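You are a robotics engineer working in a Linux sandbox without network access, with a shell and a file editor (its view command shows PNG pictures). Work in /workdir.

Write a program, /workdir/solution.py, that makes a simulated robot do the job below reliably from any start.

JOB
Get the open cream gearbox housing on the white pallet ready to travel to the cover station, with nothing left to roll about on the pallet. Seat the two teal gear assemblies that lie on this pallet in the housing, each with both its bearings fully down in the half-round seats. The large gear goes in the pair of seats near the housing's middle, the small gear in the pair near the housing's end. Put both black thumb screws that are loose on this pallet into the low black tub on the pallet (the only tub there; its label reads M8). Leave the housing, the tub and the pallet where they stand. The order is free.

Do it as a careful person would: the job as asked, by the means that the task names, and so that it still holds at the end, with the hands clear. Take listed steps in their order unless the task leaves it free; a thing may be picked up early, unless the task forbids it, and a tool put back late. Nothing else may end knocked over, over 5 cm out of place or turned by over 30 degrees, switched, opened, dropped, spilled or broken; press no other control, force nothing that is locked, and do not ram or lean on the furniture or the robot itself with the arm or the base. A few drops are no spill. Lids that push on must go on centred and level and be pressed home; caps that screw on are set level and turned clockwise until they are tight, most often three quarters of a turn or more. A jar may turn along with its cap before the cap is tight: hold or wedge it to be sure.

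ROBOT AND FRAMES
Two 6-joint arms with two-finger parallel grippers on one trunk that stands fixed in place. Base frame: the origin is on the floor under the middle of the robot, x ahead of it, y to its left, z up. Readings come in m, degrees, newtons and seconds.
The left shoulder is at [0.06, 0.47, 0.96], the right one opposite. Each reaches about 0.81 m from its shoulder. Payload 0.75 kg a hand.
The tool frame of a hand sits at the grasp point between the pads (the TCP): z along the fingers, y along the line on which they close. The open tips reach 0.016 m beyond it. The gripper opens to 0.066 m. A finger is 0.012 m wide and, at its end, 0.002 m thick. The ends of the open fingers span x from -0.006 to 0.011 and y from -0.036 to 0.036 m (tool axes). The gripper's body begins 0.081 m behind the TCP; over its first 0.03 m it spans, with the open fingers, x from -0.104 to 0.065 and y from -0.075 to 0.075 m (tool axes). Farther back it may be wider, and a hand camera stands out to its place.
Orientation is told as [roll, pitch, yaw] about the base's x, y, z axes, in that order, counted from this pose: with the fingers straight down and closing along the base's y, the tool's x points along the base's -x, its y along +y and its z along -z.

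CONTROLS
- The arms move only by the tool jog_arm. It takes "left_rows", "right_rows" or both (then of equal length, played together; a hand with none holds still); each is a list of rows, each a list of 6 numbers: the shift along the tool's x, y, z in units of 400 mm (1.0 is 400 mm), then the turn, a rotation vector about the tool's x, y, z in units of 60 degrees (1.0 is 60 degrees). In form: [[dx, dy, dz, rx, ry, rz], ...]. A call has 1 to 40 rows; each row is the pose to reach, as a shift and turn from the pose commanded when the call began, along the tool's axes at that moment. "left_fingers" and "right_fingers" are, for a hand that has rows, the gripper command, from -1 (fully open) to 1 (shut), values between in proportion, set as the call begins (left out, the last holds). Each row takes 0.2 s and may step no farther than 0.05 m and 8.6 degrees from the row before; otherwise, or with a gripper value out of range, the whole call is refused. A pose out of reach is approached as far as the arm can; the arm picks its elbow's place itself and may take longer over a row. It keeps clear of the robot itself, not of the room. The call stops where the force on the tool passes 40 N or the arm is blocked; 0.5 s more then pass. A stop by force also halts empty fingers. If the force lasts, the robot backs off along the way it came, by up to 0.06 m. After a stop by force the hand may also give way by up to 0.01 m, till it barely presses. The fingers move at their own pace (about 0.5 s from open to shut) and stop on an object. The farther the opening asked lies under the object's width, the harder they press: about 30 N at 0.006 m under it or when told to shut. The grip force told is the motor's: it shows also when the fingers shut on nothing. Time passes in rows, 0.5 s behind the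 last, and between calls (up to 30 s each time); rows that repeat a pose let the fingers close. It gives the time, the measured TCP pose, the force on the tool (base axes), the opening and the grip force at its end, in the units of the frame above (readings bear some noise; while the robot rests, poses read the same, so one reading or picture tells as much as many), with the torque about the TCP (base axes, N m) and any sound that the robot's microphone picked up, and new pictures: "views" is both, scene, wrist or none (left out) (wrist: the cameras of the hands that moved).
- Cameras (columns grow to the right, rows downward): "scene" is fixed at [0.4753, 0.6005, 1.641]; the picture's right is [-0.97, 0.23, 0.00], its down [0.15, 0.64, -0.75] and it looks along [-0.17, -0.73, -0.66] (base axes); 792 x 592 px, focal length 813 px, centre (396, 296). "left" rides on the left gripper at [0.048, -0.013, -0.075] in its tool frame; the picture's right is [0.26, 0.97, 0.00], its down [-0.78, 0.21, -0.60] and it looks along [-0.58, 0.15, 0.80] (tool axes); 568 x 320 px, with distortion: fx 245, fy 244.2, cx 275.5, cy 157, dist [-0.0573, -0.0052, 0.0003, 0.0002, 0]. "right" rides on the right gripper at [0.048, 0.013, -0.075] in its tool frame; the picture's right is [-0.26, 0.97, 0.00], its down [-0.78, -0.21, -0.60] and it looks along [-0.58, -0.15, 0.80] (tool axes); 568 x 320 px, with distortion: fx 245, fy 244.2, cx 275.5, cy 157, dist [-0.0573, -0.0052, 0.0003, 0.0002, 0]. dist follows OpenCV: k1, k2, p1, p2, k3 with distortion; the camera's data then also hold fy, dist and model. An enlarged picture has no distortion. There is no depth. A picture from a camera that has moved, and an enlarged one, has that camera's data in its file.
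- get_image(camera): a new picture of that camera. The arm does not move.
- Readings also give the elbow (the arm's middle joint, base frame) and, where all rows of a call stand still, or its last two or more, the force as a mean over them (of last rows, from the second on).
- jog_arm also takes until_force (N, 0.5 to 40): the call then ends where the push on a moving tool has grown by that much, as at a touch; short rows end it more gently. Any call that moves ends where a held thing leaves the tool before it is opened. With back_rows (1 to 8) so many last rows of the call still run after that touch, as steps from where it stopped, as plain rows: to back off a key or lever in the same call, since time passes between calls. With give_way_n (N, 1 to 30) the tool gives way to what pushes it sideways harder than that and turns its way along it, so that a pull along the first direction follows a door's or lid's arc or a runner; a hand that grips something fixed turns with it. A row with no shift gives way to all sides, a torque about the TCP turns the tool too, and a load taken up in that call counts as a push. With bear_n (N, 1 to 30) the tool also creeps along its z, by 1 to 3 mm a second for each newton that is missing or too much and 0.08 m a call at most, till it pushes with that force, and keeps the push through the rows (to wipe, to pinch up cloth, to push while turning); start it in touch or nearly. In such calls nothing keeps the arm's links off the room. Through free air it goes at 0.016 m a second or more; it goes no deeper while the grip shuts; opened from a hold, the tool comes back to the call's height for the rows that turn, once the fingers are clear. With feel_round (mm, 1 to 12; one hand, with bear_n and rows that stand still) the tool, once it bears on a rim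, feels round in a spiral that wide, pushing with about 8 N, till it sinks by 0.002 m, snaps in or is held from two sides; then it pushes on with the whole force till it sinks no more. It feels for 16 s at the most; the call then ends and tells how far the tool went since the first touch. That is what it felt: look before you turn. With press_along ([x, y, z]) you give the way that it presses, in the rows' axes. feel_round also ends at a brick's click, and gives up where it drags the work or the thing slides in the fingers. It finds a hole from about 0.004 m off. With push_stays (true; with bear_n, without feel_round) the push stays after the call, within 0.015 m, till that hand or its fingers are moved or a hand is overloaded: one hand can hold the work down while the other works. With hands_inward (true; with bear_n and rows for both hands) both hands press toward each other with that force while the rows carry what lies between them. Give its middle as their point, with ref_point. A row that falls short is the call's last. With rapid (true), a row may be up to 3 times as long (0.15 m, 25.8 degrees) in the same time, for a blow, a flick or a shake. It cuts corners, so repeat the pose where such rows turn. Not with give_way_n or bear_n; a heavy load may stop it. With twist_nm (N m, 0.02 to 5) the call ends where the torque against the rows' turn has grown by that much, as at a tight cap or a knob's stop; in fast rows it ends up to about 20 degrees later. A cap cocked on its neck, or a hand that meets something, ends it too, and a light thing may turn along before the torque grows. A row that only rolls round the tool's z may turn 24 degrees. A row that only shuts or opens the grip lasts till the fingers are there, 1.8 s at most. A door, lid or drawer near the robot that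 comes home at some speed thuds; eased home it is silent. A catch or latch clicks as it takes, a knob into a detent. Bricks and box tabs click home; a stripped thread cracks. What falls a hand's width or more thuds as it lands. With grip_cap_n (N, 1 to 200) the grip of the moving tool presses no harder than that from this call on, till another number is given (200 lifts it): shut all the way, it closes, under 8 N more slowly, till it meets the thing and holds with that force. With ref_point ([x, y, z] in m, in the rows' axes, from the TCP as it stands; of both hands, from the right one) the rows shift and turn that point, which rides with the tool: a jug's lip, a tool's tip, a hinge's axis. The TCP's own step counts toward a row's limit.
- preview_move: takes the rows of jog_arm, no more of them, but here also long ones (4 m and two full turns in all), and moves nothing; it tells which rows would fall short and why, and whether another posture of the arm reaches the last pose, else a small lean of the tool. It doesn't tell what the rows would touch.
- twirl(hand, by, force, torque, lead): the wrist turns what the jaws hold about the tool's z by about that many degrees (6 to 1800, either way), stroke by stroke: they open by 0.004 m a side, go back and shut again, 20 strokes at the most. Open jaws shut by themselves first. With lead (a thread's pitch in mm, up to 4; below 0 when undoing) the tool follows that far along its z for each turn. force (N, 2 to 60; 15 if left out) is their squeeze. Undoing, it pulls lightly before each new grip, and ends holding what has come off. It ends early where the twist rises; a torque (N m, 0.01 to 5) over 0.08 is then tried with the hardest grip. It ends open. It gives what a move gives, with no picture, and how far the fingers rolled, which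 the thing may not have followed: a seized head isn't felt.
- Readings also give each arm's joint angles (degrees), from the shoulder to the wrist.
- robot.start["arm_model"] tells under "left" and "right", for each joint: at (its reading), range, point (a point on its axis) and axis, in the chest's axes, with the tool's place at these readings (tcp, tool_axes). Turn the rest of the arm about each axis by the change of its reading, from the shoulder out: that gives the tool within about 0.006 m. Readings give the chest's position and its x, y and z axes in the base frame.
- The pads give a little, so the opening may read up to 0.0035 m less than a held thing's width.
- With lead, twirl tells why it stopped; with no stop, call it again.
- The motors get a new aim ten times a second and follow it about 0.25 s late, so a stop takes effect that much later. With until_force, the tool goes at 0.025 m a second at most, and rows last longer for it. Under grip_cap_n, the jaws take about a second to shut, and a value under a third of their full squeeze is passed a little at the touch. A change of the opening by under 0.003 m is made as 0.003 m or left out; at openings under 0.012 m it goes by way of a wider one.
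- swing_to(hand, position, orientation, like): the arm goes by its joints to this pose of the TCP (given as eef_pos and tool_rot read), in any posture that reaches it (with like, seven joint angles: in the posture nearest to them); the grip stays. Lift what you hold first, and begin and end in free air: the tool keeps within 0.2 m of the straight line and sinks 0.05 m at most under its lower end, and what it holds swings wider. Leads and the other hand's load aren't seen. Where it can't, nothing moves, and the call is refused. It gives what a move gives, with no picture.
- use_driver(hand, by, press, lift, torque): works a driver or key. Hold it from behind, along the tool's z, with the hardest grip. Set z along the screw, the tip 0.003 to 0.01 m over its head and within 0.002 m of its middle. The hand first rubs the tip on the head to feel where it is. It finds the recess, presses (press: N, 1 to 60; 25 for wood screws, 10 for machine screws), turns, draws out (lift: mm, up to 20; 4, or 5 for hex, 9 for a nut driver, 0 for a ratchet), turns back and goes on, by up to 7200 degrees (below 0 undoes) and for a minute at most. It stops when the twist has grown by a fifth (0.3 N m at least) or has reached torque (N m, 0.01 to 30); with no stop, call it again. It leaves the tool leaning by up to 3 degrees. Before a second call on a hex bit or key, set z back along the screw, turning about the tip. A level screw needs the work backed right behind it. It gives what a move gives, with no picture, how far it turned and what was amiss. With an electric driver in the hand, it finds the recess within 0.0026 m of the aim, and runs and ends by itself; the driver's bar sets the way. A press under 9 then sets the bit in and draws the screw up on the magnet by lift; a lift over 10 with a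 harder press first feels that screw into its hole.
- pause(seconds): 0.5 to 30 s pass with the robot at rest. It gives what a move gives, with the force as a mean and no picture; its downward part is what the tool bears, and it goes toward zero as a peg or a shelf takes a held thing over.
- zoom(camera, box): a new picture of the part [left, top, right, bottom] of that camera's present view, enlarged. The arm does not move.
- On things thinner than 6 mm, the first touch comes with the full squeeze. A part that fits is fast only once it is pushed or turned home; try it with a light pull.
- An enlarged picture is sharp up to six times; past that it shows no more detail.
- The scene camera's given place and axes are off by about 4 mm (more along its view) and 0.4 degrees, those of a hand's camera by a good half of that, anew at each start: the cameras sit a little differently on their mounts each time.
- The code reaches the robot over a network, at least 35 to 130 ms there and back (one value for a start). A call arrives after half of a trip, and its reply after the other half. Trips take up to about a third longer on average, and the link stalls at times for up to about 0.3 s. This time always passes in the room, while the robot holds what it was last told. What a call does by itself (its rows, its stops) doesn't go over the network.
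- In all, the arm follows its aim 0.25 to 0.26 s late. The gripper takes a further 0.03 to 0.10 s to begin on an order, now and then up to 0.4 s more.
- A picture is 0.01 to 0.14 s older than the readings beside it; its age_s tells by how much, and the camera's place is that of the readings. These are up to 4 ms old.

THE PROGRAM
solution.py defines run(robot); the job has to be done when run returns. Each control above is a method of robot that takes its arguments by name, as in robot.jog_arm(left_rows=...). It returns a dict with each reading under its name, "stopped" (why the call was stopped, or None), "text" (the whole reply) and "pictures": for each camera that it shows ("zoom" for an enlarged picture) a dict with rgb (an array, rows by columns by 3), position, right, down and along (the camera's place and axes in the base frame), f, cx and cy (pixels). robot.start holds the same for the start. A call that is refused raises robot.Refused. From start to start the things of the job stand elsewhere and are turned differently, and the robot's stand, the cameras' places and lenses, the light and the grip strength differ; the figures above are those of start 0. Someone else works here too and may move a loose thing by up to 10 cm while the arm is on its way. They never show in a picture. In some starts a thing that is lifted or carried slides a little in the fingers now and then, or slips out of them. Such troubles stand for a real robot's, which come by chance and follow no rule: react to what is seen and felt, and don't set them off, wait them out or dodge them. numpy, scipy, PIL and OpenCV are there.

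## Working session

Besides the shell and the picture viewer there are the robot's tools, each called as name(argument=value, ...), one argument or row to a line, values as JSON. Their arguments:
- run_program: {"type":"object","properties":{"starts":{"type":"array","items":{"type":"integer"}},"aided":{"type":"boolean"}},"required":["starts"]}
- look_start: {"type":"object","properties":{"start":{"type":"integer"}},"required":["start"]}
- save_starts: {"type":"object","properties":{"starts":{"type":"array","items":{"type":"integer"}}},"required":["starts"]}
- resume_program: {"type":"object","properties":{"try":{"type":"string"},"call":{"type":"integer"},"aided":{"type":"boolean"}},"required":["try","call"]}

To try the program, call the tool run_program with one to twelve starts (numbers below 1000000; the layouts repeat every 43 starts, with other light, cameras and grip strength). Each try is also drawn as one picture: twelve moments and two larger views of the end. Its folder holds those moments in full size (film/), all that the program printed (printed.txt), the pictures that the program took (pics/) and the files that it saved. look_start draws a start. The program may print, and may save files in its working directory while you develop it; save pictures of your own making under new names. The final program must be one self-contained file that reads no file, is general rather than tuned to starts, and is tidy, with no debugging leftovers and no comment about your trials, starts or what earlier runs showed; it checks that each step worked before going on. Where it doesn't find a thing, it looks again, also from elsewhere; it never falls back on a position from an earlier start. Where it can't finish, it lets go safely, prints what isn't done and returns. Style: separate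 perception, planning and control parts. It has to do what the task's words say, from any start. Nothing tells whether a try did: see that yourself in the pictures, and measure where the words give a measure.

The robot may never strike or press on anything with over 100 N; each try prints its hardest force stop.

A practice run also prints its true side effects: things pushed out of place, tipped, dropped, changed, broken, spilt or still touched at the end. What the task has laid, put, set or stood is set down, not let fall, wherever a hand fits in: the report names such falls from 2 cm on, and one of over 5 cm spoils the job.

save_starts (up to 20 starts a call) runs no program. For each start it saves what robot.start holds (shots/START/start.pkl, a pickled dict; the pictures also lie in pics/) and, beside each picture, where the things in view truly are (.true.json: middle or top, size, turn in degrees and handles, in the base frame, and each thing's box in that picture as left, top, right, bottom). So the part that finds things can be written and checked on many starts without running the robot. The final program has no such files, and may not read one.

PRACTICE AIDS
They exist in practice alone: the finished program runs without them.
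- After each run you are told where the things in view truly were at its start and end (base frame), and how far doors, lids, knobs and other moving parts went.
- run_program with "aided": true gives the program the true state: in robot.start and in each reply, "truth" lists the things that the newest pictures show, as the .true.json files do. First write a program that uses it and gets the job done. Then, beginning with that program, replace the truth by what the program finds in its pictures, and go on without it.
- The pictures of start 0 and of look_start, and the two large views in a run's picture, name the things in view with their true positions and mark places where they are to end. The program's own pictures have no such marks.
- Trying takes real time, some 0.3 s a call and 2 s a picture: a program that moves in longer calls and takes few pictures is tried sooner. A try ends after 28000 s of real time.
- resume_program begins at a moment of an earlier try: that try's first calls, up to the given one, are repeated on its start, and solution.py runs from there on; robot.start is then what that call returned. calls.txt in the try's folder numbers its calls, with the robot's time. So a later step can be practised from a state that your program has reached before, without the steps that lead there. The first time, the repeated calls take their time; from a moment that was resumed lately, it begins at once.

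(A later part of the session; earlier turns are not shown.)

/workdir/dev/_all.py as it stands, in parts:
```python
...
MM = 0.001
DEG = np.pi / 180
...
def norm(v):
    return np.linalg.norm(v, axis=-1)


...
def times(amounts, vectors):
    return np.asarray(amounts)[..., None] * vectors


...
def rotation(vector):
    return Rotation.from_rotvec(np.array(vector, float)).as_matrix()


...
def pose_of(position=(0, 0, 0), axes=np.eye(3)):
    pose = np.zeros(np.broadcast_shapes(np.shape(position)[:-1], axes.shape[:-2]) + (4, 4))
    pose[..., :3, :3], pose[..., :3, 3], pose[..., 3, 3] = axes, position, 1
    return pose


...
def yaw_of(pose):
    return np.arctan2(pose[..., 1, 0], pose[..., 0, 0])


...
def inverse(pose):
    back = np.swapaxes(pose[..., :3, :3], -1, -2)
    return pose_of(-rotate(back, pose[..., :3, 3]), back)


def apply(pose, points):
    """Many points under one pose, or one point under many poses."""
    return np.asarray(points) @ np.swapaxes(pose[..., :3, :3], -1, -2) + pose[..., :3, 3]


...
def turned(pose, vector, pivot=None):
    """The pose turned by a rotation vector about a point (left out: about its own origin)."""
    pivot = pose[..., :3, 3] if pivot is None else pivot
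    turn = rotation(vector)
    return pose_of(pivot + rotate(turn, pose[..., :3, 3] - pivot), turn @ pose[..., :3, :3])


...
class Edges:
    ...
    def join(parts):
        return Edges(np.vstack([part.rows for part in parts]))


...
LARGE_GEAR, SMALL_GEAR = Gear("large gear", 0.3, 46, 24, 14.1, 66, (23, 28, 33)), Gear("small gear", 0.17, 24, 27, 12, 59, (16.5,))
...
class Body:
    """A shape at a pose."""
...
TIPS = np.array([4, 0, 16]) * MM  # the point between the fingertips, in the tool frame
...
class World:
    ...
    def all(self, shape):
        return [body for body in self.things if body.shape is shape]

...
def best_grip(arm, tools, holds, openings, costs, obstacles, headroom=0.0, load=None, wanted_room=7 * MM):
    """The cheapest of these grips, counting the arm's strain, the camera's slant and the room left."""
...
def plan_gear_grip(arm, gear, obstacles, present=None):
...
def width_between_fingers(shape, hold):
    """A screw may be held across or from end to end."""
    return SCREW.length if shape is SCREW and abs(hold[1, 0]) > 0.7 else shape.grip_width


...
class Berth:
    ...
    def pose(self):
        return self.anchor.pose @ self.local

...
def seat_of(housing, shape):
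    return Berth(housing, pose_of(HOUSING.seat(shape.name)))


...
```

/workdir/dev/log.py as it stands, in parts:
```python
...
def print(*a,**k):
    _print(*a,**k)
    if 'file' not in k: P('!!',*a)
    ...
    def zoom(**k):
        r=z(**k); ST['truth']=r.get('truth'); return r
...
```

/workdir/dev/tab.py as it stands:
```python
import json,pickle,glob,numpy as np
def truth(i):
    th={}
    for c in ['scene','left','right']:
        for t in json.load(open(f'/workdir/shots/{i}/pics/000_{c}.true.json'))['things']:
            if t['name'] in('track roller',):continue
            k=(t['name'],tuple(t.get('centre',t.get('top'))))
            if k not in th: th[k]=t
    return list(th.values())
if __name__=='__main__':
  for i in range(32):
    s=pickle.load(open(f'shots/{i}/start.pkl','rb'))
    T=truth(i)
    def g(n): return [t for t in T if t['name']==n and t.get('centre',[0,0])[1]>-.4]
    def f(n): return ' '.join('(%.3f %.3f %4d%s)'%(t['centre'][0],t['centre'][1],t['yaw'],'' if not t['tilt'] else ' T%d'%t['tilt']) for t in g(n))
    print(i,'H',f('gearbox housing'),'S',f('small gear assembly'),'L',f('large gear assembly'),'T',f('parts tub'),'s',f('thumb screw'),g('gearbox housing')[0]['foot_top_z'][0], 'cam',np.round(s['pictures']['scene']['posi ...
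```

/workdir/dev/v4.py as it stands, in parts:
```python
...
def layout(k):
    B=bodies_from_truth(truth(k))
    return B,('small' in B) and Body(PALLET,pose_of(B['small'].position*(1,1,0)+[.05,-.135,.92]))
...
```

run_program(
  starts=[58,43,44,47,50,56,88,89],
)

```text
start 58: the program ran to its end; ended at 468 s after 179 calls; force stops 0; side effects: none; picture: runs/028_start58/film.png
truly, at the start (base frame, m): small gear assembly middle [0.473, 0.278, 0.944], turned 180.0 degrees; near housing's input seat top [0.445, 0.057, 0.974], turned 180.0 degrees; large gear assembly middle [0.623, 0.253, 0.966], turned 180.0 degrees; near housing's output seat top [0.445, 0.123, 0.974], turned 180.0 degrees; thumb screw middle [0.35, 0.22, 0.937], turned -75.0 degrees; parts tub middle [0.647, 0.047, 0.946], turned -106.0 degrees; thumb screw middle [0.391, -0.022, 0.937], turned 34.0 degrees; gearbox cover middle [0.464, -0.568, 1.029], turned -180.0 degrees; gearbox housing middle [0.464, -0.568, 0.959], turned 180.0 degrees; track roller middle [0.36, -0.424, 0.88], turned to -0.0 degrees (shut 0.0, open 360.0); gearbox housing middle [0.445, 0.11, 0.959], turned 180.0 degrees; track roller middle [0.36, -0.378, 0.88], turned to 0.0 degrees (shut 0.0, open 360.0); input shaft middle [0.477, 0.278, 0.944], turned to -0.0 degrees (shut 0.0, open 360.0); track roller middle [0.36, 0.304, 0.88], turned to 0.0 degrees (shut 0.0, open 360.0); track roller middle [0.36, -0.333, 0.88], turned to 0.0 degrees (shut 0.0, open 360.0); track roller middle [0.36, 0.35, 0.88], turned to 0.0 degrees (shut 0.0, open 360.0)
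truly, at the end (base frame, m): small gear assembly middle [0.442, 0.061, 0.998], turned 178.0 degrees; large gear assembly middle [0.446, 0.127, 0.998], turned 178.0 degrees; near housing's output seat top [0.445, 0.127, 0.974], turned 178.0 degrees; thumb screw middle [0.657, 0.061, 0.931], turned -117.0 degrees; parts tub middle [0.647, 0.047, 0.946], turned -106.0 degrees; thumb screw middle [0.65, 0.027, 0.941], turned 101.0 degrees; gearbox cover middle [0.464, -0.568, 1.029], turned -180.0 degrees; gearbox housing middle [0.464, -0.568, 0.959], turned 180.0 degrees; track roller middle [0.36, -0.742, 0.88], turned to 0.0 degrees (shut 0.0, open 360.0); track roller middle [0.36, -0.424, 0.88], turned to -0.0 degrees (shut 0.0, open 360.0); track roller middle [0.36, -0.788, 0.88], turned to 0.0 degrees (shut 0.0, open 360.0); track roller middle [0.36, 0.395, 0.88], turned to 0.0 degrees (shut 0.0, open 360.0); track roller middle [0.36, -0.378, 0.88], turned to 0.0 degrees (shut 0.0, open 360.0); track roller middle [0.36, -0.833, 0.88], turned to 0.0 degrees (shut 0.0, open 360.0); track roller middle [0.36, 0.35, 0.88], turned to 0.0 degrees (shut 0.0, open 360.0); workpiece pallet middle [0.523, -0.578, 0.907], turned 180.0 degrees
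truly, parts that move: track roller turns from 0 (shut) to 360 (open) degrees: -0 at the start, -0 to -0 on the way, -0 at the end; track roller turns from 0 (shut) to 360 (open) degrees: 0 at the start, 0 to 0 on the way, 0 at the end; input shaft turns from 0 (shut) to 360 (open) degrees: -0 at the start, -0 to 36.1 on the way, 36.1 at the end; track roller turns from 0 (shut) to 360 (open) degrees: 0 at the start, -1.1 to 1.8 on the way, -1.1 at the end; track roller turns from 0 (shut) to 360 (open) degrees: 0 at the start, 0 to 0 on the way, 0 at the end; track roller turns from 0 (shut) to 360 (open) degrees: 0 at the start, 0 to 0 on the way, 0 at the end; track roller turns from 0 (shut) to 360 (open) degrees: 0 at the start, 0 to 0 on the way, 0 at the end; track roller turns from 0 (shut) to 360 (open) degrees: 0 at the start, 0 to 0 on the way, 0 at the end
Setback: the thumb screw is not where it was.
Both gears are seated, and both screws are in the tub.

start 43: the program ran to its end; ended at 326 s after 151 calls; force stops 0; side effects: none; picture: runs/028_start43/film.png
truly, at the start (base frame, m): small gear assembly middle [0.423, 0.127, 0.944], turned 180.0 degrees; near housing's input seat top [0.395, -0.093, 0.974], turned 180.0 degrees; large gear assembly middle [0.573, 0.102, 0.966], turned 180.0 degrees; near housing's output seat top [0.395, -0.027, 0.974], turned 180.0 degrees; thumb screw middle [0.291, 0.045, 0.937], turned -170.0 degrees; parts tub middle [0.58, -0.052, 0.946], turned 163.0 degrees; thumb screw middle [0.294, -0.1, 0.937], turned 118.0 degrees; gearbox housing middle [0.395, -0.041, 0.959], turned 180.0 degrees; input shaft middle [0.427, 0.127, 0.944], turned to -0.0 degrees (shut 0.0, open 360.0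); track roller middle [0.31, 0.154, 0.88], turned to 0.0 degrees (shut 0.0, open 360.0); track roller middle [0.31, 0.199, 0.88], turned to 0.0 degrees (shut 0.0, open 360.0); track roller middle [0.31, 0.245, 0.88], turned to 0.0 degrees (shut 0.0, open 360.0); track roller middle [0.31, -0.21, 0.88], turned to 0.0 degrees (shut 0.0, open 360.0); workpiece pallet middle [0.473, -0.008, 0.907], turned 180.0 degrees; track roller middle [0.31, -0.256, 0.88], turned to 0.0 degrees (shut 0.0, open 360.0); track roller middle [0.31, -0.301, 0.88], turned to 0.0 degrees (shut 0.0, open 360.0)
truly, at the end (base frame, m): small gear assembly middle [0.395, -0.096, 0.998], turned -180.0 degrees; large gear assembly middle [0.395, -0.03, 0.998], turned -180.0 degrees; thumb screw middle [0.581, -0.042, 0.931], turned -171.0 degrees; parts tub middle [0.58, -0.055, 0.946], turned 163.0 degrees; thumb screw middle [0.633, -0.085, 0.933], turned 178.0 degrees; gearbox cover middle [0.414, -0.719, 1.029], turned 180.0 degrees; track roller middle [0.31, -0.574, 0.88], turned to -0.0 degrees (shut 0.0, open 360.0); track roller middle [0.31, -0.529, 0.88], turned to 0.0 degrees (shut 0.0, open 360.0); track roller middle [0.31, -0.483, 0.88], turned to 0.0 degrees (shut 0.0, open 360.0); gearbox housing middle [0.414, -0.719, 0.959], turned 180.0 degrees; track roller middle [0.31, -0.438, 0.88], turned to 0.0 degrees (shut 0.0, open 360.0); track roller middle [0.31, -0.392, 0.88], turned to 0.0 degrees (shut 0.0, open 360.0); track roller middle [0.31, -0.347, 0.88], turned to 0.0 degrees (shut 0.0, open 360.0); workpiece pallet middle [0.473, -0.728, 0.907], turned 180.0 degrees; track roller middle [0.31, -0.301, 0.88], turned to 0.0 degrees (shut 0.0, open 360.0); track roller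 middle [0.31, -0.256, 0.88], turned to 0.0 degrees (shut 0.0, open 360.0)
truly, parts that move: input shaft turns from 0 (shut) to 360 (open) degrees: -0 at the start, -2 to 68.5 on the way, 68.5 at the end; track roller turns from 0 (shut) to 360 (open) degrees: 0 at the start, -11.1 to 0 on the way, -11.1 at the end; track roller turns from 0 (shut) to 360 (open) degrees: 0 at the start, 0 to 0 on the way, 0 at the end; track roller turns from 0 (shut) to 360 (open) degrees: 0 at the start, 0 to 0 on the way, 0 at the end; track roller turns from 0 (shut) to 360 (open) degrees: 0 at the start, 0 to 0 on the way, 0 at the end; track roller turns from 0 (shut) to 360 (open) degrees: 0 at the start, 0 to 0 on the way, 0 at the end; track roller turns from 0 (shut) to 360 (open) degrees: 0 at the start, 0 to 0 on the way, 0 at the end; track roller turns from 0 (shut) to 360 (open) degrees: 0 at the start, 0 to 0 on the way, 0 at the end
Both gears are seated, and both screws are in the tub.

start 44: the program ran to its end; ended at 470 s after 188 calls; force stops 0; side effects: none; picture: runs/028_start44/film.png
truly, at the start (base frame, m): small gear assembly middle [0.423, 0.127, 0.944], turned 180.0 degrees; near housing's input seat top [0.395, -0.093, 0.974], turned 180.0 degrees; large gear assembly middle [0.573, 0.102, 0.966], turned 180.0 degrees; near housing's output seat top [0.395, -0.027, 0.974], turned 180.0 degrees; thumb screw middle [0.303, 0.092, 0.937], turned 170.0 degrees; parts tub middle [0.564, -0.025, 0.946], turned 74.0 degrees; thumb screw middle [0.29, -0.12, 0.937], turned 71.0 degrees; gearbox housing middle [0.395, -0.041, 0.959], turned 180.0 degrees; input shaft middle [0.427, 0.127, 0.944], turned to -0.0 degrees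 (shut 0.0, open 360.0); track roller middle [0.31, 0.154, 0.88], turned to 0.0 degrees (shut 0.0, open 360.0); track roller middle [0.31, -0.165, 0.88], turned to 0.0 degrees (shut 0.0, open 360.0); track roller middle [0.31, 0.199, 0.88], turned to 0.0 degrees (shut 0.0, open 360.0); track roller middle [0.31, -0.21, 0.88], turned to 0.0 degrees (shut 0.0, open 360.0); track roller middle [0.31, 0.245, 0.88], turned to 0.0 degrees (shut 0.0, open 360.0); workpiece pallet middle [0.473, -0.008, 0.907], turned 180.0 degrees; track roller middle [0.31, -0.256, 0.88], turned to 0.0 degrees (shut 0.0, open 360.0)
truly, at the end (base frame, m): small gear assembly middle [0.394, -0.092, 0.998], turned 180.0 degrees; near housing's input seat top [0.394, -0.092, 0.974], turned 180.0 degrees; large gear assembly middle [0.393, -0.026, 0.998], turned 179.0 degrees; near housing's output seat top [0.394, -0.026, 0.974], turned 180.0 degrees; thumb screw middle [0.579, -0.026, 0.941], turned -164.0 degrees; parts tub middle [0.564, -0.025, 0.946], turned 74.0 degrees; thumb screw middle [0.565, -0.034, 0.941], turned 112.0 degrees; gearbox cover middle [0.414, -0.719, 1.029], turned 180.0 degrees; track roller middle [0.31, -0.574, 0.88], turned to -0.0 degrees (shut 0.0, open 360.0); track roller middle [0.31, -0.529, 0.88], turned to 0.0 degrees (shut 0.0, open 360.0); track roller middle [0.31, -0.483, 0.88], turned to 0.0 degrees (shut 0.0, open 360.0); gearbox housing middle [0.414, -0.719, 0.959], turned 180.0 degrees; track roller middle [0.31, -0.438, 0.88], turned to 0.0 degrees (shut 0.0, open 360.0); track roller middle [0.31, -0.392, 0.88], turned to 0.0 degrees (shut 0.0, open 360.0); track roller middle [0.31, -0.347, 0.88], turned to 0.0 degrees (shut 0.0, open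 360.0); workpiece pallet middle [0.473, -0.728, 0.907], turned 180.0 degrees
truly, parts that move: input shaft turns from 0 (shut) to 360 (open) degrees: -0 at the start, -0 to 81.6 on the way, 81.6 at the end; track roller turns from 0 (shut) to 360 (open) degrees: 0 at the start, -4.4 to 1.5 on the way, 0.4 at the end; track roller turns from 0 (shut) to 360 (open) degrees: 0 at the start, 0 to 0 on the way, 0 at the end; track roller turns from 0 (shut) to 360 (open) degrees: 0 at the start, 0 to 0 on the way, 0 at the end; track roller turns from 0 (shut) to 360 (open) degrees: 0 at the start, 0 to 0 on the way, 0 at the end; track roller turns from 0 (shut) to 360 (open) degrees: 0 at the start, 0 to 0 on the way, 0 at the end; track roller turns from 0 (shut) to 360 (open) degrees: 0 at the start, 0 to 0 on the way, 0 at the end; track roller turns from 0 (shut) to 360 (open) degrees: 0 at the start, 0 to 0 on the way, 0 at the end
Setback: the thumb screw is not where it was.
Both gears are seated, and both screws are in the tub.

start 47: the program ran to its end; ended at 399 s after 178 calls; force stops 0; side effects: none; picture: runs/028_start47/film.png
truly, at the start (base frame, m): small gear assembly middle [0.423, 0.127, 0.944], turned 180.0 degrees; near housing's input seat top [0.395, -0.093, 0.974], turned 180.0 degrees; large gear assembly middle [0.573, 0.102, 0.966], turned 180.0 degrees; near housing's output seat top [0.395, -0.027, 0.974], turned 180.0 degrees; thumb screw middle [0.301, 0.019, 0.937], turned 160.0 degrees; parts tub middle [0.56, -0.101, 0.946], turned -4.0 degrees; thumb screw middle [0.292, -0.119, 0.937], turned -91.0 degrees; gearbox housing middle [0.395, -0.041, 0.959], turned 180.0 degrees; input shaft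 middle [0.427, 0.127, 0.944], turned to -0.0 degrees (shut 0.0, open 360.0); track roller middle [0.31, 0.154, 0.88], turned to 0.0 degrees (shut 0.0, open 360.0); track roller middle [0.31, -0.165, 0.88], turned to 0.0 degrees (shut 0.0, open 360.0); track roller middle [0.31, 0.199, 0.88], turned to 0.0 degrees (shut 0.0, open 360.0); track roller middle [0.31, -0.21, 0.88], turned to 0.0 degrees (shut 0.0, open 360.0); track roller middle [0.31, 0.245, 0.88], turned to 0.0 degrees (shut 0.0, open 360.0); track roller middle [0.31, -0.256, 0.88], turned to 0.0 degrees (shut 0.0, open 360.0); workpiece pallet middle [0.473, -0.008, 0.907], turned 180.0 degrees
truly, at the end (base frame, m): small gear assembly middle [0.396, -0.083, 0.998], turned -180.0 degrees; near housing's input seat top [0.396, -0.083, 0.974], turned -180.0 degrees; large gear assembly middle [0.396, -0.017, 0.998], turned -180.0 degrees; near housing's output seat top [0.395, -0.017, 0.974], turned -180.0 degrees; thumb screw middle [0.511, -0.079, 0.933], turned 23.0 degrees; parts tub middle [0.555, -0.09, 0.946], turned -4.0 degrees; thumb screw middle [0.562, -0.062, 0.941], turned 160.0 degrees; gearbox cover middle [0.414, -0.719, 1.029], turned 180.0 degrees; track roller middle [0.31, -0.574, 0.88], turned to -0.0 degrees (shut 0.0, open 360.0); track roller middle [0.31, -0.529, 0.88], turned to 0.0 degrees (shut 0.0, open 360.0); track roller middle [0.31, -0.483, 0.88], turned to 0.0 degrees (shut 0.0, open 360.0); gearbox housing middle [0.414, -0.719, 0.959], turned 180.0 degrees; track roller middle [0.31, -0.438, 0.88], turned to 0.0 degrees (shut 0.0, open 360.0); track roller middle [0.31, -0.392, 0.88], turned to 0.0 degrees (shut 0.0, open 360.0); track roller middle [0.31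, -0.347, 0.88], turned to 0.0 degrees (shut 0.0, open 360.0); workpiece pallet middle [0.473, -0.728, 0.907], turned 180.0 degrees
truly, parts that move: input shaft turns from 0 (shut) to 360 (open) degrees: -0 at the start, -2.8 to 54.1 on the way, 53.3 at the end; track roller turns from 0 (shut) to 360 (open) degrees: 0 at the start, 0 to 43.8 on the way, 38.8 at the end; track roller turns from 0 (shut) to 360 (open) degrees: 0 at the start, 0 to 0 on the way, 0 at the end; track roller turns from 0 (shut) to 360 (open) degrees: 0 at the start, 0 to 0 on the way, 0 at the end; track roller turns from 0 (shut) to 360 (open) degrees: 0 at the start, 0 to 0 on the way, 0 at the end; track roller turns from 0 (shut) to 360 (open) degrees: 0 at the start, 0 to 0 on the way, 0 at the end; track roller turns from 0 (shut) to 360 (open) degrees: 0 at the start, 0 to 0 on the way, 0 at the end; track roller turns from 0 (shut) to 360 (open) degrees: 0 at the start, 0 to 0 on the way, 0 at the end
Setback: the thumb screw is not where it was.
Setback: the thumb screw is not where it was.
Both gears are seated, and both screws are in the tub.

start 50: the program ran to its end; ended at 305 s after 148 calls; force stops 0; side effects: none; picture: runs/028_start50/film.png
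truly, at the start (base frame, m): small gear assembly middle [0.423, 0.127, 0.944], turned 180.0 degrees; near housing's input seat top [0.395, -0.093, 0.974], turned 180.0 degrees; large gear assembly middle [0.573, 0.102, 0.966], turned 180.0 degrees; near housing's output seat top [0.395, -0.027, 0.974], turned 180.0 degrees; thumb screw middle [0.299, 0.058, 0.937], turned -24.0 degrees; parts tub middle [0.557, -0.146, 0.946], turned 180.0 degrees; thumb screw middle [0.302, -0.108, 0.937], turned 148.0 degrees; gearbox housing middle [0.395, -0.041, 0.959], turned 180.0 degrees; input shaft middle [0.427, 0.127, 0.944], turned to -0.0 degrees (shut 0.0, open 360.0); track roller middle [0.31, 0.154, 0.88], turned to 0.0 degrees (shut 0.0, open 360.0); track roller middle [0.31, -0.165, 0.88], turned to 0.0 degrees (shut 0.0, open 360.0); track roller middle [0.31, 0.199, 0.88], turned to 0.0 degrees (shut 0.0, open 360.0); track roller middle [0.31, -0.21, 0.88], turned to 0.0 degrees (shut 0.0, open 360.0); track roller middle [0.31, -0.256, 0.88], turned to 0.0 degrees (shut 0.0, open 360.0); track roller middle [0.31, 0.245, 0.88], turned to 0.0 degrees (shut 0.0, open 360.0); workpiece pallet middle [0.473, -0.008, 0.907], turned 180.0 degrees
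truly, at the end (base frame, m): small gear assembly middle [0.395, -0.096, 0.998], turned -180.0 degrees; near housing's input seat top [0.394, -0.096, 0.974], turned -180.0 degrees; large gear assembly middle [0.394, -0.03, 0.998], turned -180.0 degrees; near housing's output seat top [0.394, -0.03, 0.974], turned -180.0 degrees; thumb screw middle [0.555, -0.137, 0.941], turned 33.0 degrees; parts tub middle [0.557, -0.149, 0.946], turned 180.0 degrees; thumb screw middle [0.522, -0.169, 0.941], turned 83.0 degrees; gearbox cover middle [0.414, -0.719, 1.029], turned 180.0 degrees; track roller middle [0.31, -0.574, 0.88], turned to -0.0 degrees (shut 0.0, open 360.0); track roller middle [0.31, -0.529, 0.88], turned to 0.0 degrees (shut 0.0, open 360.0); track roller middle [0.31, -0.483, 0.88], turned to 0.0 degrees (shut 0.0, open 360.0); gearbox housing middle [0.414, -0.719, 0.959], turned 180.0 degrees; track roller middle [0.31, -0.438, 0.88], turned to 0.0 degrees (shut 0.0, open 360.0); track roller middle [0.31, -0.392, 0.88], turned to 0.0 degrees (shut 0.0, open 360.0); track roller middle [0.31, -0.347, 0.88], turned to 0.0 degrees (shut 0.0, open 360.0); workpiece pallet middle [0.473, -0.728, 0.907], turned 180.0 degrees
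truly, parts that move: input shaft turns from 0 (shut) to 360 (open) degrees: -0 at the start, -0 to 64.9 on the way, 64.9 at the end; track roller turns from 0 (shut) to 360 (open) degrees: 0 at the start, -18.1 to 0.3 on the way, -12 at the end; track roller turns from 0 (shut) to 360 (open) degrees: 0 at the start, 0 to 0 on the way, 0 at the end; track roller turns from 0 (shut) to 360 (open) degrees: 0 at the start, 0 to 0 on the way, 0 at the end; track roller turns from 0 (shut) to 360 (open) degrees: 0 at the start, 0 to 0 on the way, 0 at the end; track roller turns from 0 (shut) to 360 (open) degrees: 0 at the start, 0 to 0 on the way, 0 at the end; track roller turns from 0 (shut) to 360 (open) degrees: 0 at the start, 0 to 0 on the way, 0 at the end; track roller turns from 0 (shut) to 360 (open) degrees: 0 at the start, 0 to 0 on the way, 0 at the end
Both gears are seated, and both screws are in the tub.

start 56: the program ran to its end; ended at 369 s after 164 calls; force stops 0; side effects: none; picture: runs/028_start56/film.png
truly, at the start (base frame, m): small gear assembly middle [0.423, 0.178, 0.944], turned 180.0 degrees; near housing's input seat top [0.395, -0.043, 0.974], turned 180.0 degrees; large gear assembly middle [0.573, 0.153, 0.966], turned 180.0 degrees; near housing's output seat top [0.395, 0.023, 0.974], turned 180.0 degrees; thumb screw middle [0.299, 0.097, 0.937], turned 29.0 degrees; parts tub middle [0.563, -0.048, 0.946], turned 144.0 degrees; thumb screw middle [0.299, 0.012, 0.937], turned -63.0 degrees; input shaft middle [0.427, 0.178, 0.944], turned to -0.0 degrees (shut 0.0, open 360.0); gearbox housing middle [0.395, 0.01, 0.959], turned 180.0 degrees; track roller middle [0.31, 0.204, 0.88], turned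 to 0.0 degrees (shut 0.0, open 360.0); track roller middle [0.31, -0.114, 0.88], turned to 0.0 degrees (shut 0.0, open 360.0); track roller middle [0.31, 0.25, 0.88], turned to 0.0 degrees (shut 0.0, open 360.0); track roller middle [0.31, -0.16, 0.88], turned to 0.0 degrees (shut 0.0, open 360.0); track roller middle [0.31, 0.295, 0.88], turned to 0.0 degrees (shut 0.0, open 360.0); track roller middle [0.31, -0.206, 0.88], turned to 0.0 degrees (shut 0.0, open 360.0); track roller middle [0.31, -0.251, 0.88], turned to 0.0 degrees (shut 0.0, open 360.0)
truly, at the end (base frame, m): small gear assembly middle [0.394, -0.04, 0.998], turned 180.0 degrees; near housing's input seat top [0.394, -0.04, 0.974], turned 180.0 degrees; large gear assembly middle [0.394, 0.026, 0.998], turned 180.0 degrees; near housing's output seat top [0.394, 0.026, 0.974], turned 180.0 degrees; thumb screw middle [0.564, -0.033, 0.933], turned 135.0 degrees; parts tub middle [0.556, -0.046, 0.946], turned 145.0 degrees; thumb screw middle [0.59, -0.041, 0.941], turned -130.0 degrees; gearbox cover middle [0.414, -0.668, 1.029], turned -180.0 degrees; gearbox housing middle [0.414, -0.668, 0.959], turned 180.0 degrees; track roller middle [0.31, -0.524, 0.88], turned to -0.0 degrees (shut 0.0, open 360.0); track roller middle [0.31, -0.478, 0.88], turned to 0.0 degrees (shut 0.0, open 360.0); track roller middle [0.31, -0.433, 0.88], turned to 0.0 degrees (shut 0.0, open 360.0); track roller middle [0.31, -0.387, 0.88], turned to 0.0 degrees (shut 0.0, open 360.0); workpiece pallet middle [0.473, -0.678, 0.907], turned 180.0 degrees; track roller middle [0.31, -0.342, 0.88], turned to 0.0 degrees (shut 0.0, open 360.0); track roller middle [0.31, -0.888, 0.88], turned to 0.0 degrees (shut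 0.0, open 360.0)
truly, parts that move: input shaft turns from 0 (shut) to 360 (open) degrees: -0 at the start, -0.1 to 50.8 on the way, 50.8 at the end; track roller turns from 0 (shut) to 360 (open) degrees: 0 at the start, -0.6 to 10.1 on the way, 8.4 at the end; track roller turns from 0 (shut) to 360 (open) degrees: 0 at the start, 0 to 0 on the way, 0 at the end; track roller turns from 0 (shut) to 360 (open) degrees: 0 at the start, 0 to 0 on the way, 0 at the end; track roller turns from 0 (shut) to 360 (open) degrees: 0 at the start, 0 to 0 on the way, 0 at the end; track roller turns from 0 (shut) to 360 (open) degrees: 0 at the start, 0 to 0 on the way, 0 at the end; track roller turns from 0 (shut) to 360 (open) degrees: 0 at the start, 0 to 0 on the way, 0 at the end; track roller turns from 0 (shut) to 360 (open) degrees: 0 at the start, 0 to 0 on the way, 0 at the end
Setback: the thumb screw is not where it was.
Both gears are seated, and both screws are in the tub.

start 88: the program ran to its end; ended at 498 s after 226 calls; force stops 16, the hardest at 40 N; side effects: none; picture: runs/028_start88/film.png
truly, at the start (base frame, m): small gear assembly middle [0.523, 0.127, 0.944], turned 180.0 degrees; near housing's input seat top [0.495, -0.093, 0.974], turned 180.0 degrees; large gear assembly middle [0.673, 0.102, 0.966], turned 180.0 degrees; near housing's output seat top [0.495, -0.027, 0.974], turned 180.0 degrees; thumb screw middle [0.427, 0.107, 0.937], turned 134.0 degrees; parts tub middle [0.677, -0.064, 0.946], turned 100.0 degrees; thumb screw middle [0.392, -0.149, 0.937], turned 13.0 degrees; gearbox housing middle [0.495, -0.041, 0.959], turned 180.0 degrees; track roller middle [0.41, -0.21, 0.88], turned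 to 0.0 degrees (shut 0.0, open 360.0); track roller middle [0.41, -0.256, 0.88], turned to 0.0 degrees (shut 0.0, open 360.0); track roller middle [0.41, -0.301, 0.88], turned to 0.0 degrees (shut 0.0, open 360.0); track roller middle [0.41, -0.347, 0.88], turned to 0.0 degrees (shut 0.0, open 360.0); workpiece pallet middle [0.573, -0.008, 0.907], turned 180.0 degrees; input shaft middle [0.527, 0.127, 0.944], turned to -0.0 degrees (shut 0.0, open 360.0); track roller middle [0.41, 0.154, 0.88], turned to 0.0 degrees (shut 0.0, open 360.0); track roller middle [0.41, -0.392, 0.88], turned to 0.0 degrees (shut 0.0, open 360.0)
truly, at the end (base frame, m): small gear assembly middle [0.49, -0.092, 0.998], turned 0.0 degrees; near housing's input seat top [0.492, -0.091, 0.974], turned 180.0 degrees; large gear assembly middle [0.492, -0.025, 0.998], turned 180.0 degrees; near housing's output seat top [0.493, -0.025, 0.974], turned 180.0 degrees; thumb screw middle [0.686, -0.069, 0.931], turned 144.0 degrees; parts tub middle [0.677, -0.063, 0.946], turned 100.0 degrees; thumb screw middle [0.658, -0.103, 0.941], turned -136.0 degrees; track roller middle [0.41, -0.574, 0.88], turned to -0.0 degrees (shut 0.0, open 360.0); track roller middle [0.41, -0.529, 0.88], turned to 0.0 degrees (shut 0.0, open 360.0); track roller middle [0.41, -0.483, 0.88], turned to 0.0 degrees (shut 0.0, open 360.0); gearbox cover middle [0.514, -0.719, 1.029], turned 180.0 degrees; track roller middle [0.41, -0.438, 0.88], turned to 0.0 degrees (shut 0.0, open 360.0); gearbox housing middle [0.514, -0.719, 0.959], turned 180.0 degrees; track roller middle [0.41, -0.392, 0.88], turned to 0.0 degrees (shut 0.0, open 360.0); track roller middle [0.41, -0.347, 0.88], turned to 0.0 degrees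 (shut 0.0, open 360.0); track roller middle [0.41, -0.301, 0.88], turned to 0.0 degrees (shut 0.0, open 360.0)
truly, parts that move: track roller turns from 0 (shut) to 360 (open) degrees: 0 at the start, 0 to 0 on the way, 0 at the end; track roller turns from 0 (shut) to 360 (open) degrees: 0 at the start, 0 to 0 on the way, 0 at the end; track roller turns from 0 (shut) to 360 (open) degrees: 0 at the start, 0 to 0 on the way, 0 at the end; track roller turns from 0 (shut) to 360 (open) degrees: 0 at the start, 0 to 0 on the way, 0 at the end; input shaft turns from 0 (shut) to 360 (open) degrees: -0 at the start, -39.1 to 2.4 on the way, -39.1 at the end; track roller turns from 0 (shut) to 360 (open) degrees: 0 at the start, -8.2 to 4.1 on the way, 4.1 at the end; track roller turns from 0 (shut) to 360 (open) degrees: 0 at the start, 0 to 0 on the way, 0 at the end; track roller turns from 0 (shut) to 360 (open) degrees: 0 at the start, 0 to 0 on the way, 0 at the end
Setback: the thumb screw is not where it was.
Setback: the left hand was stopped on its way.
Both gears are seated, and both screws are in the tub.

start 89: the program ran to its end; ended at 339 s after 155 calls; force stops 0; side effects: thumb screw was let fall 4 cm into its place; picture: runs/028_start89/film.png
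truly, at the start (base frame, m): small gear assembly middle [0.473, 0.177, 0.944], turned 180.0 degrees; near housing's input seat top [0.499, -0.068, 0.974], turned -177.0 degrees; large gear assembly middle [0.623, 0.152, 0.966], turned 180.0 degrees; near housing's output seat top [0.496, -0.002, 0.974], turned -177.0 degrees; thumb screw middle [0.353, 0.105, 0.937], turned -111.0 degrees; parts tub middle [0.642, -0.042, 0.946], turned -94.0 degrees; thumb screw middle [0.35, -0.074, 0.937], turned 162.0 degrees; track roller middle [0.36, -0.115, 0.88], turned to 0.0 degrees (shut 0.0, open 360.0); track roller middle [0.36, -0.16, 0.88], turned to 0.0 degrees (shut 0.0, open 360.0); track roller middle [0.36, 0.204, 0.88], turned to 0.0 degrees (shut 0.0, open 360.0); track roller middle [0.36, -0.206, 0.88], turned to 0.0 degrees (shut 0.0, open 360.0); input shaft middle [0.477, 0.177, 0.944], turned to -0.0 degrees (shut 0.0, open 360.0); gearbox housing middle [0.497, -0.016, 0.959], turned -177.0 degrees; track roller middle [0.36, 0.249, 0.88], turned to 0.0 degrees (shut 0.0, open 360.0); track roller middle [0.36, -0.251, 0.88], turned to 0.0 degrees (shut 0.0, open 360.0); track roller middle [0.36, 0.295, 0.88], turned to 0.0 degrees (shut 0.0, open 360.0)
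truly, at the end (base frame, m): small gear assembly middle [0.498, -0.068, 0.998], turned 2.0 degrees; near housing's input seat top [0.497, -0.068, 0.974], turned -178.0 degrees; large gear assembly middle [0.494, -0.002, 0.998], turned -178.0 degrees; near housing's output seat top [0.494, -0.002, 0.974], turned -178.0 degrees; thumb screw middle [0.62, -0.091, 0.941], turned 28.0 degrees; parts tub middle [0.642, -0.042, 0.946], turned -94.0 degrees; thumb screw middle [0.634, -0.058, 0.931], turned 178.0 degrees; gearbox cover middle [0.464, -0.669, 1.029], turned 180.0 degrees; track roller middle [0.36, -0.524, 0.88], turned to -0.0 degrees (shut 0.0, open 360.0); track roller middle [0.36, -0.479, 0.88], turned to 0.0 degrees (shut 0.0, open 360.0); gearbox housing middle [0.464, -0.669, 0.959], turned 180.0 degrees; track roller middle [0.36, -0.433, 0.88], turned to 0.0 degrees (shut 0.0, open 360.0); track roller middle [0.36, -0.388, 0.88], turned to 0.0 degrees (shut 0.0, open 360.0); track roller middle [0.36, -0.342, 0.88], turned to 0.0 degrees (shut 0.0, open 360.0); workpiece pallet middle [0.523, -0.678, 0.907], turned 180.0 degrees; track roller middle [0.36, -0.297, 0.88], turned to 0.0 degrees (shut 0.0, open 360.0)
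truly, parts that move: track roller turns from 0 (shut) to 360 (open) degrees: 0 at the start, 0 to 0 on the way, 0 at the end; track roller turns from 0 (shut) to 360 (open) degrees: 0 at the start, 0 to 0 on the way, 0 at the end; track roller turns from 0 (shut) to 360 (open) degrees: 0 at the start, -1.1 to 0 on the way, -0.2 at the end; track roller turns from 0 (shut) to 360 (open) degrees: 0 at the start, 0 to 0 on the way, 0 at the end; input shaft turns from 0 (shut) to 360 (open) degrees: -0 at the start, -37 to 17 on the way, -37 at the end; track roller turns from 0 (shut) to 360 (open) degrees: 0 at the start, 0 to 0 on the way, 0 at the end; track roller turns from 0 (shut) to 360 (open) degrees: 0 at the start, 0 to 0 on the way, 0 at the end; track roller turns from 0 (shut) to 360 (open) degrees: 0 at the start, 0 to 0 on the way, 0 at the end
Both gears are seated, and both screws are in the tub.
```

```bash
cd /workdir && grep -n -A14 "^def layout" dev/v*.py | head -30; grep -n -B1 -A6 "def seat" src/b_shapes.py; awk '/== put thumb/,/^  confirm/' runs/028_start89/log.txt | cut -c1-200
```

```text
dev/v4.py:4:def layout(k):
dev/v4.py-5-    B=bodies_from_truth(truth(k))
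dev/v4.py-6-    return B,('small' in B) and Body(PALLET,pose_of(B['small'].position*(1,1,0)+[.05,-.135,.92]))
dev/v4.py-7-def cases(ks,n):
dev/v4.py-8-  for k in ks:
dev/v4.py-9-    B,pal=layout(k); others=[v for kk,v in B.items() if kk!='screws']
dev/v4.py-10-    if len(others)<4 or not B['screws']: continue
dev/v4.py-11-    m=0
dev/v4.py-12-    while m<n:
dev/v4.py-13-        s0=B['screws'][rng.integers(len(B['screws']))].position; a=rng.uniform(0,6.3)
dev/v4.py-14-        p=s0*(1,1,0)+rng.uniform(.03,.11)*np.array([np.cos(a),np.sin(a),0])
dev/v4.py-15-        b=Body(SCREW,shifted(lying(9*MM,[rng.uniform(0,360)])[0],p)); pts=apply(b.pose,SCREW.surface)
dev/v4.py-16-        room=min(o.distance(pts).min() for o in others)
dev/v4.py-17-        if PALLET.beyond(apply(inverse(pal.pose),pts)).max()>0 or room<0: continue
dev/v4.py-18-        m+=1; yield k,b,others,room,B,pal
163-
164:    def seat(self, gear_name):
165-        return self.seat_y[gear_name] * Y
166-
167-
168-class Tub:
169-    """Origin in the middle of its underside. Its corners and its foot are rounded."""
170-    name = "tub"
== put thumb screw right t61
  rest 11.0 [  37.5  -30.     0.  -162.2] [650.1 -74.8 977.5] sp27 
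  mv 69 miss [ 0.5 -1.4  1.5] 0.4deg |F|12 sp45 gap 16.3
look 7 t81 -*thumb 0.61/22 [ 0.3 -0.3  0.4] | housi 0.95/140 [-0.8  0.8  0.6] | tub 0.78/134 [-0.4  0.6  1.9] | large 0.64/117 [ 0.1 -0.  -0.8] | small 0.77/51 [-0.2  0.   0.2]  off [-0.5  2.2  0.5 -0
  rest 11.0 [  37.5  -30.     0.  -162.2] [650.4 -73.8 978. ] sp25 
  mv  8 miss [-1.2 -0.3  2. ] 0.1deg |F|19 sp27 gap 16.3
look 8 t86 *thumb 0.89/33 [-0.3 -0.6  1.8] | housi 0.98/54 [ 0.4 -0.  -0.2] | tub 0.87/138 [-0.1  1.3 -0.9] | large 0.66/63 [-0.  -0.1 -0.3]  off [-0.   1.3  1.3 -0.6 -0.8  0.9]  0.5s
  rest 12.3 [  37.5  -30.     0.  -162.2] [650.8 -73.8 982.5] sp24 
  mv  4 miss [ 0.5 -1.4 -3.7] 0.4deg |F|32 sp22 gap 16.3
  mv  2 miss [ 1.3 -0.5  2.5] 0.4deg |F|10 sp24 gap 16.3
  settled [ 1.2 -0.7  2.4] (3, 3, 2.5)
  settled [ 1.2 -0.7  2.4] (3, 3, 2.5)
  settled [ 1.2 -0.7  2.4] (3, 3, 2.5)
  settled [ 1.2 -0.7  2.4] (3, 3, 2.5)
  settled [ 1.2 -0.7  2.4] (3, 3, 2.5)
  mv  2 miss [-1.1  0.9  2.2] 0.3deg |F|16 sp19 gap 28.1
  mv  7 miss [  3.2   0.  -12.6] 0.6deg |F|26 sp37 gap 28.1
  mv 37 miss [ 1.3  0.2 -0.6] 0.4deg |F| 8 sp187 gap 28.1
  confirm [-0.1 -0.2  0.2 -0.1 -0.1  0. ] lag [-0.1 -0.7 -0.5 -0.2  0.1 -0.2] t107.2
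== put thumb screw right t142
  rest 12.0 [  43.9  -19.4    0.  -148.3] [627.4 -72.1 979.5] sp23 
  mv 60 miss [-0.2 -0.4 -2.4] 0.4deg |F|17 sp34 gap 16.3
look 16 t159 -*thumb 0.36/12 [-0.3 -9.4 -2.3] | housi 0.96/250 [-0.4 -0.2  0.4] | tub 0.86/141 [-1.5  1.7 -1.4] | small 0.74/63 [0.5 0.3 0.3]  off [ 0.8 -0.2  3.3 -0.3 -1.5  0.8]  0.5s
  rest 12.5 [  43.9  -19.3    0.  -148.3] [627.3 -71.9 979.4] sp21 
  mv  8 miss [0.2 0.3 4. ] 0.5deg |F| 7 sp23 gap 16.3
look 17 t164 -*thumb 0.74/25 [-0.2 -1.1  0.7] | housi 0.97/143 [ 0.1 -0.1  0.6] | tub 0.77/115 [ 0.4 -1.2  1. ] | -large 0.60/28 [0.6 0.1 0. ] | small 0.90/73 [-0.1 -0.2 -0.1]  off [ 0.4  0.9  2.4 -0.
  rest 12.4 [  43.9  -19.3    0.  -148.3] [627.3 -71.6 979.5] sp20 
  mv  4 miss [ 0.2  1.3 -6. ] 0.4deg |F|32 sp17 gap 16.3
  mv  1 miss [ 0.3  0.3 -0.2] 0.2deg |F|15 sp18 gap 16.3
  settled [ 1.   0.6 -0.2] (3, 3, 2.5)
  settled [ 1.   0.6 -0. ] (3, 3, 2.5)
  settled [ 1.   0.6 -0. ] (3, 3, 2.5)
  settled [ 1.   0.6 -0. ] (3, 3, 2.5)
  settled [ 1.   0.6 -0. ] (3, 3, 2.5)
  mv  2 miss [-0.7  0.4  4.9] 0.2deg |F|14 sp14 gap 28.1
  mv  1 miss [-0.9 -0.  -4.6] 0.4deg |F|17 sp16 gap 28.1
  mv  1 miss [-1.4  0.7 -2.1] 0.3deg |F| 3 sp17 gap 28.1
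  mv  7 miss [-0.  -1.3  0.1] 0.1deg |F|18 sp31 gap 28.1
  mv 34 miss [ 1.8 -1.5  1.2] 0.3deg |F| 5 sp186 gap 28.1
  confirm [-0.1  0.   0.   0.   0.   0. ] lag [-0.  -0.5 -0.2  0.   0.2 -0.1] t185.4
```

```bash
cd /workdir && sed -n 1,4p dev/v4.py && cat > dev/flip.py <<'E'
from v4 import *
import _all
def side_grip(arm,gear,obst,side):
    full=_all.gear_grips
    T=full(gear.shape); keep=np.sign(T[0][:,0,1])==side
    _all.gear_grips=lambda s:[v[keep] for v in T]
    try: return plan_gear_grip(arm,gear,obst)
    finally: _all.gear_grips=full
def rest_cost(arm,gear,g,place,obst,keep):
    shape=gear.shape
    if place[:3,0]@gear.pose[:3,0]<0: place=turned(place,np.pi*Z)
    if not keep: place=turned(place,np.pi*Z)
    roll=np.arange(0,360,3)*DEG
    tools=place@pose_of(axes=rotation(times(roll,X)))@inverse(g.hold); tools=tools[tools[:,2,2]<-.35]
    costs=0.8*(norm((apply(tools,TIPS)-place[:3,3])[:,:2])/(15*MM))**2
    r=best_grip(arm,tools,g.hold,width_between_fingers(shape,g.hold)+12*MM,costs,obst,headroom=28*MM)
    return r.cost if r else 99
for k in range(32):
    B,pal=layout(k)
    if not all(n in B for n in('housing','tub','small','large')): print(k,'incomplete'); continue
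    H=B['housing']; out=[]
    for name in('small','large'):
        gear=B[name]; obst=[H,B['tub']]+([B['large']] if name=='small' else [Body(SMALL_GEAR,seat_of(H,SMALL_GEAR).pose)])
        for a in ARMS.values():
            s=''
            for side in(1,-1):
                g=side_grip(a,gear,obst,side)
                if g: s+=' g%.1f k%.1f f%.1f |'%(g.cost,*(rest_cost(a,gear,g,seat_of(H,gear.shape).pose,obst,kp) for kp in(1,0)))
                else: s+=' - |'
            if 'g' in s: out.append(name[0]+a.name[0].upper()+s)
    print(k,(H.position*1000)[:2].round(),'%.0f'%(yaw_of(H.pose)/DEG),'  '.join(out))
E
cd dev && time python flip.py
```

```text
from lib import *
from tab import truth
rng=np.random.default_rng(1); res=[]
def layout(k):
0 [395. -40.] -0 sL g0.9 k2.8 f1.4 | g0.6 k1.4 f2.8 |  lL g1.3 k0.3 f3.1 | g2.7 k1.5 f1.4 |  lR g11.8 k1.5 f0.8 | - |
1 [395. -40.] -0 sL g0.9 k2.8 f1.4 | g0.6 k1.4 f2.8 |  lL g1.3 k0.3 f3.1 | g2.7 k1.5 f1.5 |  lR g11.6 k1.3 f0.7 | g48.2 k0.3 f2.5 |
2 [495. -41.] -0 sL g1.6 k9.7 f99.0 | g0.8 k99.0 f20.4 |  lL g6.3 k0.8 f8.0 | g7.4 k3.9 f2.4 |
3 [497. -16.] 3 sL g0.9 k5.2 f18.9 | g0.7 k18.9 f5.2 |  lL g2.1 k0.6 f4.7 | g3.6 k2.0 f3.5 |
4 [395. -40.] -0 sL g0.9 k2.8 f1.4 | g0.6 k1.4 f2.8 |  lL g1.3 k0.3 f3.1 | g2.7 k1.5 f1.4 |  lR g10.4 k1.0 f2.0 | - |
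5 [395. -41.] -0 sL g0.9 k2.8 f1.5 | g0.6 k1.5 f2.8 |  lL g1.3 k0.3 f3.2 | g2.7 k1.5 f1.5 |  lR g11.3 k1.3 f3.5 | - |
6 [445.  10.] -0 sL g0.9 k2.7 f1.4 | g0.7 k1.4 f2.7 |  lL g2.1 k0.3 f3.2 | g3.6 k1.4 f2.4 |
7 [395. -41.] -0 sL g0.9 k2.8 f1.5 | g0.6 k1.5 f2.8 |  lL g1.3 k0.3 f3.2 | g2.7 k1.5 f1.5 |  lR g8.8 k1.3 f0.7 | g37.4 k0.2 f3.2 |
8 [395. -41.] -0 sL g0.9 k2.8 f1.5 | g0.6 k1.5 f2.8 |  lL g1.3 k0.3 f3.2 | g2.7 k1.5 f1.5 |  lR g11.0 k1.3 f3.5 | g15.6 k0.2 f2.5 |
9 [395. -40.] -0 sL g0.9 k2.8 f1.4 | g0.6 k1.4 f2.8 |  lL g1.3 k0.3 f3.1 | g2.7 k1.5 f1.5 |  lR g14.4 k1.3 f3.5 | g29.4 k0.8 f1.5 |
10 [397. -93.] -179 sL g0.9 k1.9 f0.9 | g0.6 k0.9 f1.9 |  sR g36.7 k0.4 f1.3 | g46.3 k1.1 f0.8 |  lL g1.3 k0.7 f6.2 | g2.7 k2.5 f3.2 |  lR g10.7 k0.8 f1.2 | - |
11 [434. -56.] -171 sL g0.9 k1.7 f0.8 | g0.6 k0.8 f1.7 |  lL g1.3 k0.6 f4.5 | g2.7 k2.2 f2.3 |
12 [404.  30.] 4 sL g0.7 k1.8 f0.9 | g0.6 k0.9 f1.8 |  lL g0.9 k0.3 f1.4 | g2.0 k1.0 f0.8 |
13 [395.  10.] -0 sL g0.8 k2.0 f1.0 | g0.6 k1.0 f2.0 |  lL g1.0 k0.3 f1.7 | g2.3 k1.1 f1.0 |
14 [395. -40.] -0 sL g0.9 k2.8 f1.4 | g0.6 k1.4 f2.8 |  lL g1.3 k0.3 f3.1 | g2.7 k1.5 f1.4 |  lR g10.9 k1.5 f0.8 | - |
15 [445. 110.] -0 sL g0.8 k1.4 f0.7 | g0.6 k0.7 f1.4 |  lL g1.6 k0.2 f1.8 | g3.1 k1.0 f1.4 |
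16 [395. -40.] -0 sL g0.9 k2.8 f1.4 | g0.6 k1.4 f2.8 |  lL g1.3 k0.3 f3.1 | g2.7 k1.5 f1.5 |  lR g13.8 k1.3 f3.5 | - |
17 [445.  10.] -0 sL g0.9 k2.7 f1.4 | g0.7 k1.4 f2.7 |  lL g2.1 k0.3 f3.2 | g3.6 k1.4 f2.4 |
18 [395.  60.] -0 sL g0.7 k1.4 f0.7 | g0.6 k0.7 f1.4 |  lL g0.9 k0.3 f1.1 | g2.0 k0.8 f0.7 |
19 [395. -41.] -0 sL g0.9 k2.8 f1.5 | g0.6 k1.5 f2.8 |  lL g1.3 k0.3 f3.2 | g2.7 k1.5 f1.5 |  lR g10.3 k1.0 f2.0 | g36.0 k0.2 f4.0 |
20 [445.  10.] -0 sL g0.9 k2.7 f1.4 | g0.7 k1.4 f2.7 |  lL g2.1 k0.3 f3.2 | g3.6 k1.4 f2.4 |
21 [445.   9.] -0 sL g0.9 k2.7 f1.4 | g0.7 k1.4 f2.7 |  lL g2.5 k0.3 f3.2 | g4.0 k1.5 f2.6 |
22 [395. -41.] -0 sL g0.9 k2.8 f1.5 | g0.6 k1.5 f2.8 |  lL g1.3 k0.3 f3.2 | g2.7 k1.5 f1.5 |  lR g11.6 k1.3 f0.7 | g16.7 k0.2 f3.2 |
23 [395. -41.] -0 sL g0.9 k2.8 f1.5 | g0.6 k1.5 f2.8 |  lL g1.3 k0.3 f3.2 | g2.7 k1.5 f1.5 |  lR g10.8 k1.0 f2.0 | - |
24 [395. -40.] -0 sL g0.9 k2.8 f1.4 | g0.6 k1.4 f2.8 |  lL g1.3 k0.3 f3.1 | g2.7 k1.5 f1.4 |  lR g13.7 k1.3 f3.5 | - |
25 [445.  10.] -0 sL g0.9 k2.7 f1.4 | g0.7 k1.4 f2.7 |  lL g2.1 k0.3 f3.2 | g3.6 k1.4 f2.4 |
26 [445. 110.] -0 sL g0.8 k1.4 f0.7 | g0.6 k0.7 f1.4 |  lL g1.7 k0.2 f1.8 | g3.2 k1.0 f1.4 |
27 [395. -41.] -0 sL g0.9 k2.8 f1.5 | g0.6 k1.5 f2.8 |  lL g1.3 k0.3 f3.2 | g2.7 k1.5 f1.5 |  lR g11.1 k1.3 f3.5 | g14.4 k0.2 f2.5 |
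28 [445.  10.] -0 sL g0.9 k2.7 f1.4 | g0.7 k1.4 f2.7 |  lL g2.1 k0.3 f3.2 | g3.6 k1.4 f2.4 |
29 [395.  10.] -0 sL g0.8 k2.0 f1.0 | g0.6 k1.0 f2.0 |  lL g1.0 k0.3 f1.7 | g2.3 k1.1 f1.0 |
30 [419.  24.] -5 sL g1.0 k2.2 f1.1 | g0.7 k1.1 f2.2 |  lL g2.1 k0.3 f2.9 | g3.6 k1.3 f2.2 |
31 [395. -40.] -0 sL g0.9 k2.8 f1.4 | g0.6 k1.4 f2.8 |  lL g1.3 k0.3 f3.1 | g2.7 k1.5 f1.5 |  lR g10.6 k1.0 f2.0 | - |
real	0m9.854s
user	0m9.900s
sys	0m0.088s
```

```bash
cd /workdir && for s in 88 43; do ls runs/028_start$s/pics | grep zoom.png | tail -1; done; python - <<'E'
import glob,cv2,numpy as np,json
ims=[]
for s in (88,43):
    f=sorted(glob.glob(f'/workdir/runs/028_start{s}/pics/*zoom.png'))[-1]
    ims.append(cv2.resize(cv2.imread(f),(700,int(700*cv2.imread(f).shape[0]/cv2.imread(f).shape[1]))))
h=min(i.shape[0] for i in ims); cv2.imwrite('/tmp/m.png',np.hstack([i[:h] for i in ims]))
E
cd dev; python - <<'E'
from tab import truth
for k in (0,10,11,3,12,30):
    print(k,[(t['name'][:22],round(t['yaw'])) for t in truth(k) if 'yaw' in t and ('gear' in t['name'] or 'seat' in t['name']) and t.get('centre',t.get('top'))[1]>-.4])
E
```

```text
261_zoom.png
179_zoom.png
0 [('small gear assembly', 180), ("near housing's input s", 180), ('large gear assembly', 180), ("near housing's output ", 180), ('gearbox housing', 180)]
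10 [('small gear assembly', 180), ("near housing's input s", 1), ('large gear assembly', 180), ("near housing's output ", 1), ('gearbox housing', 1)]
11 [('small gear assembly', 180), ("near housing's input s", 9), ('large gear assembly', 180), ("near housing's output ", 9), ('gearbox housing', 9)]
3 [('small gear assembly', 180), ("near housing's input s", -177), ('large gear assembly', 180), ("near housing's output ", -177), ('gearbox housing', -177)]
12 [('small gear assembly', 180), ("near housing's input s", -176), ('large gear assembly', 180), ("near housing's output ", -176), ('gearbox housing', -176)]
30 [('small gear assembly', 180), ("near housing's input s", 175), ('large gear assembly', 180), ("near housing's output ", 175), ('gearbox housing', 175)]
```

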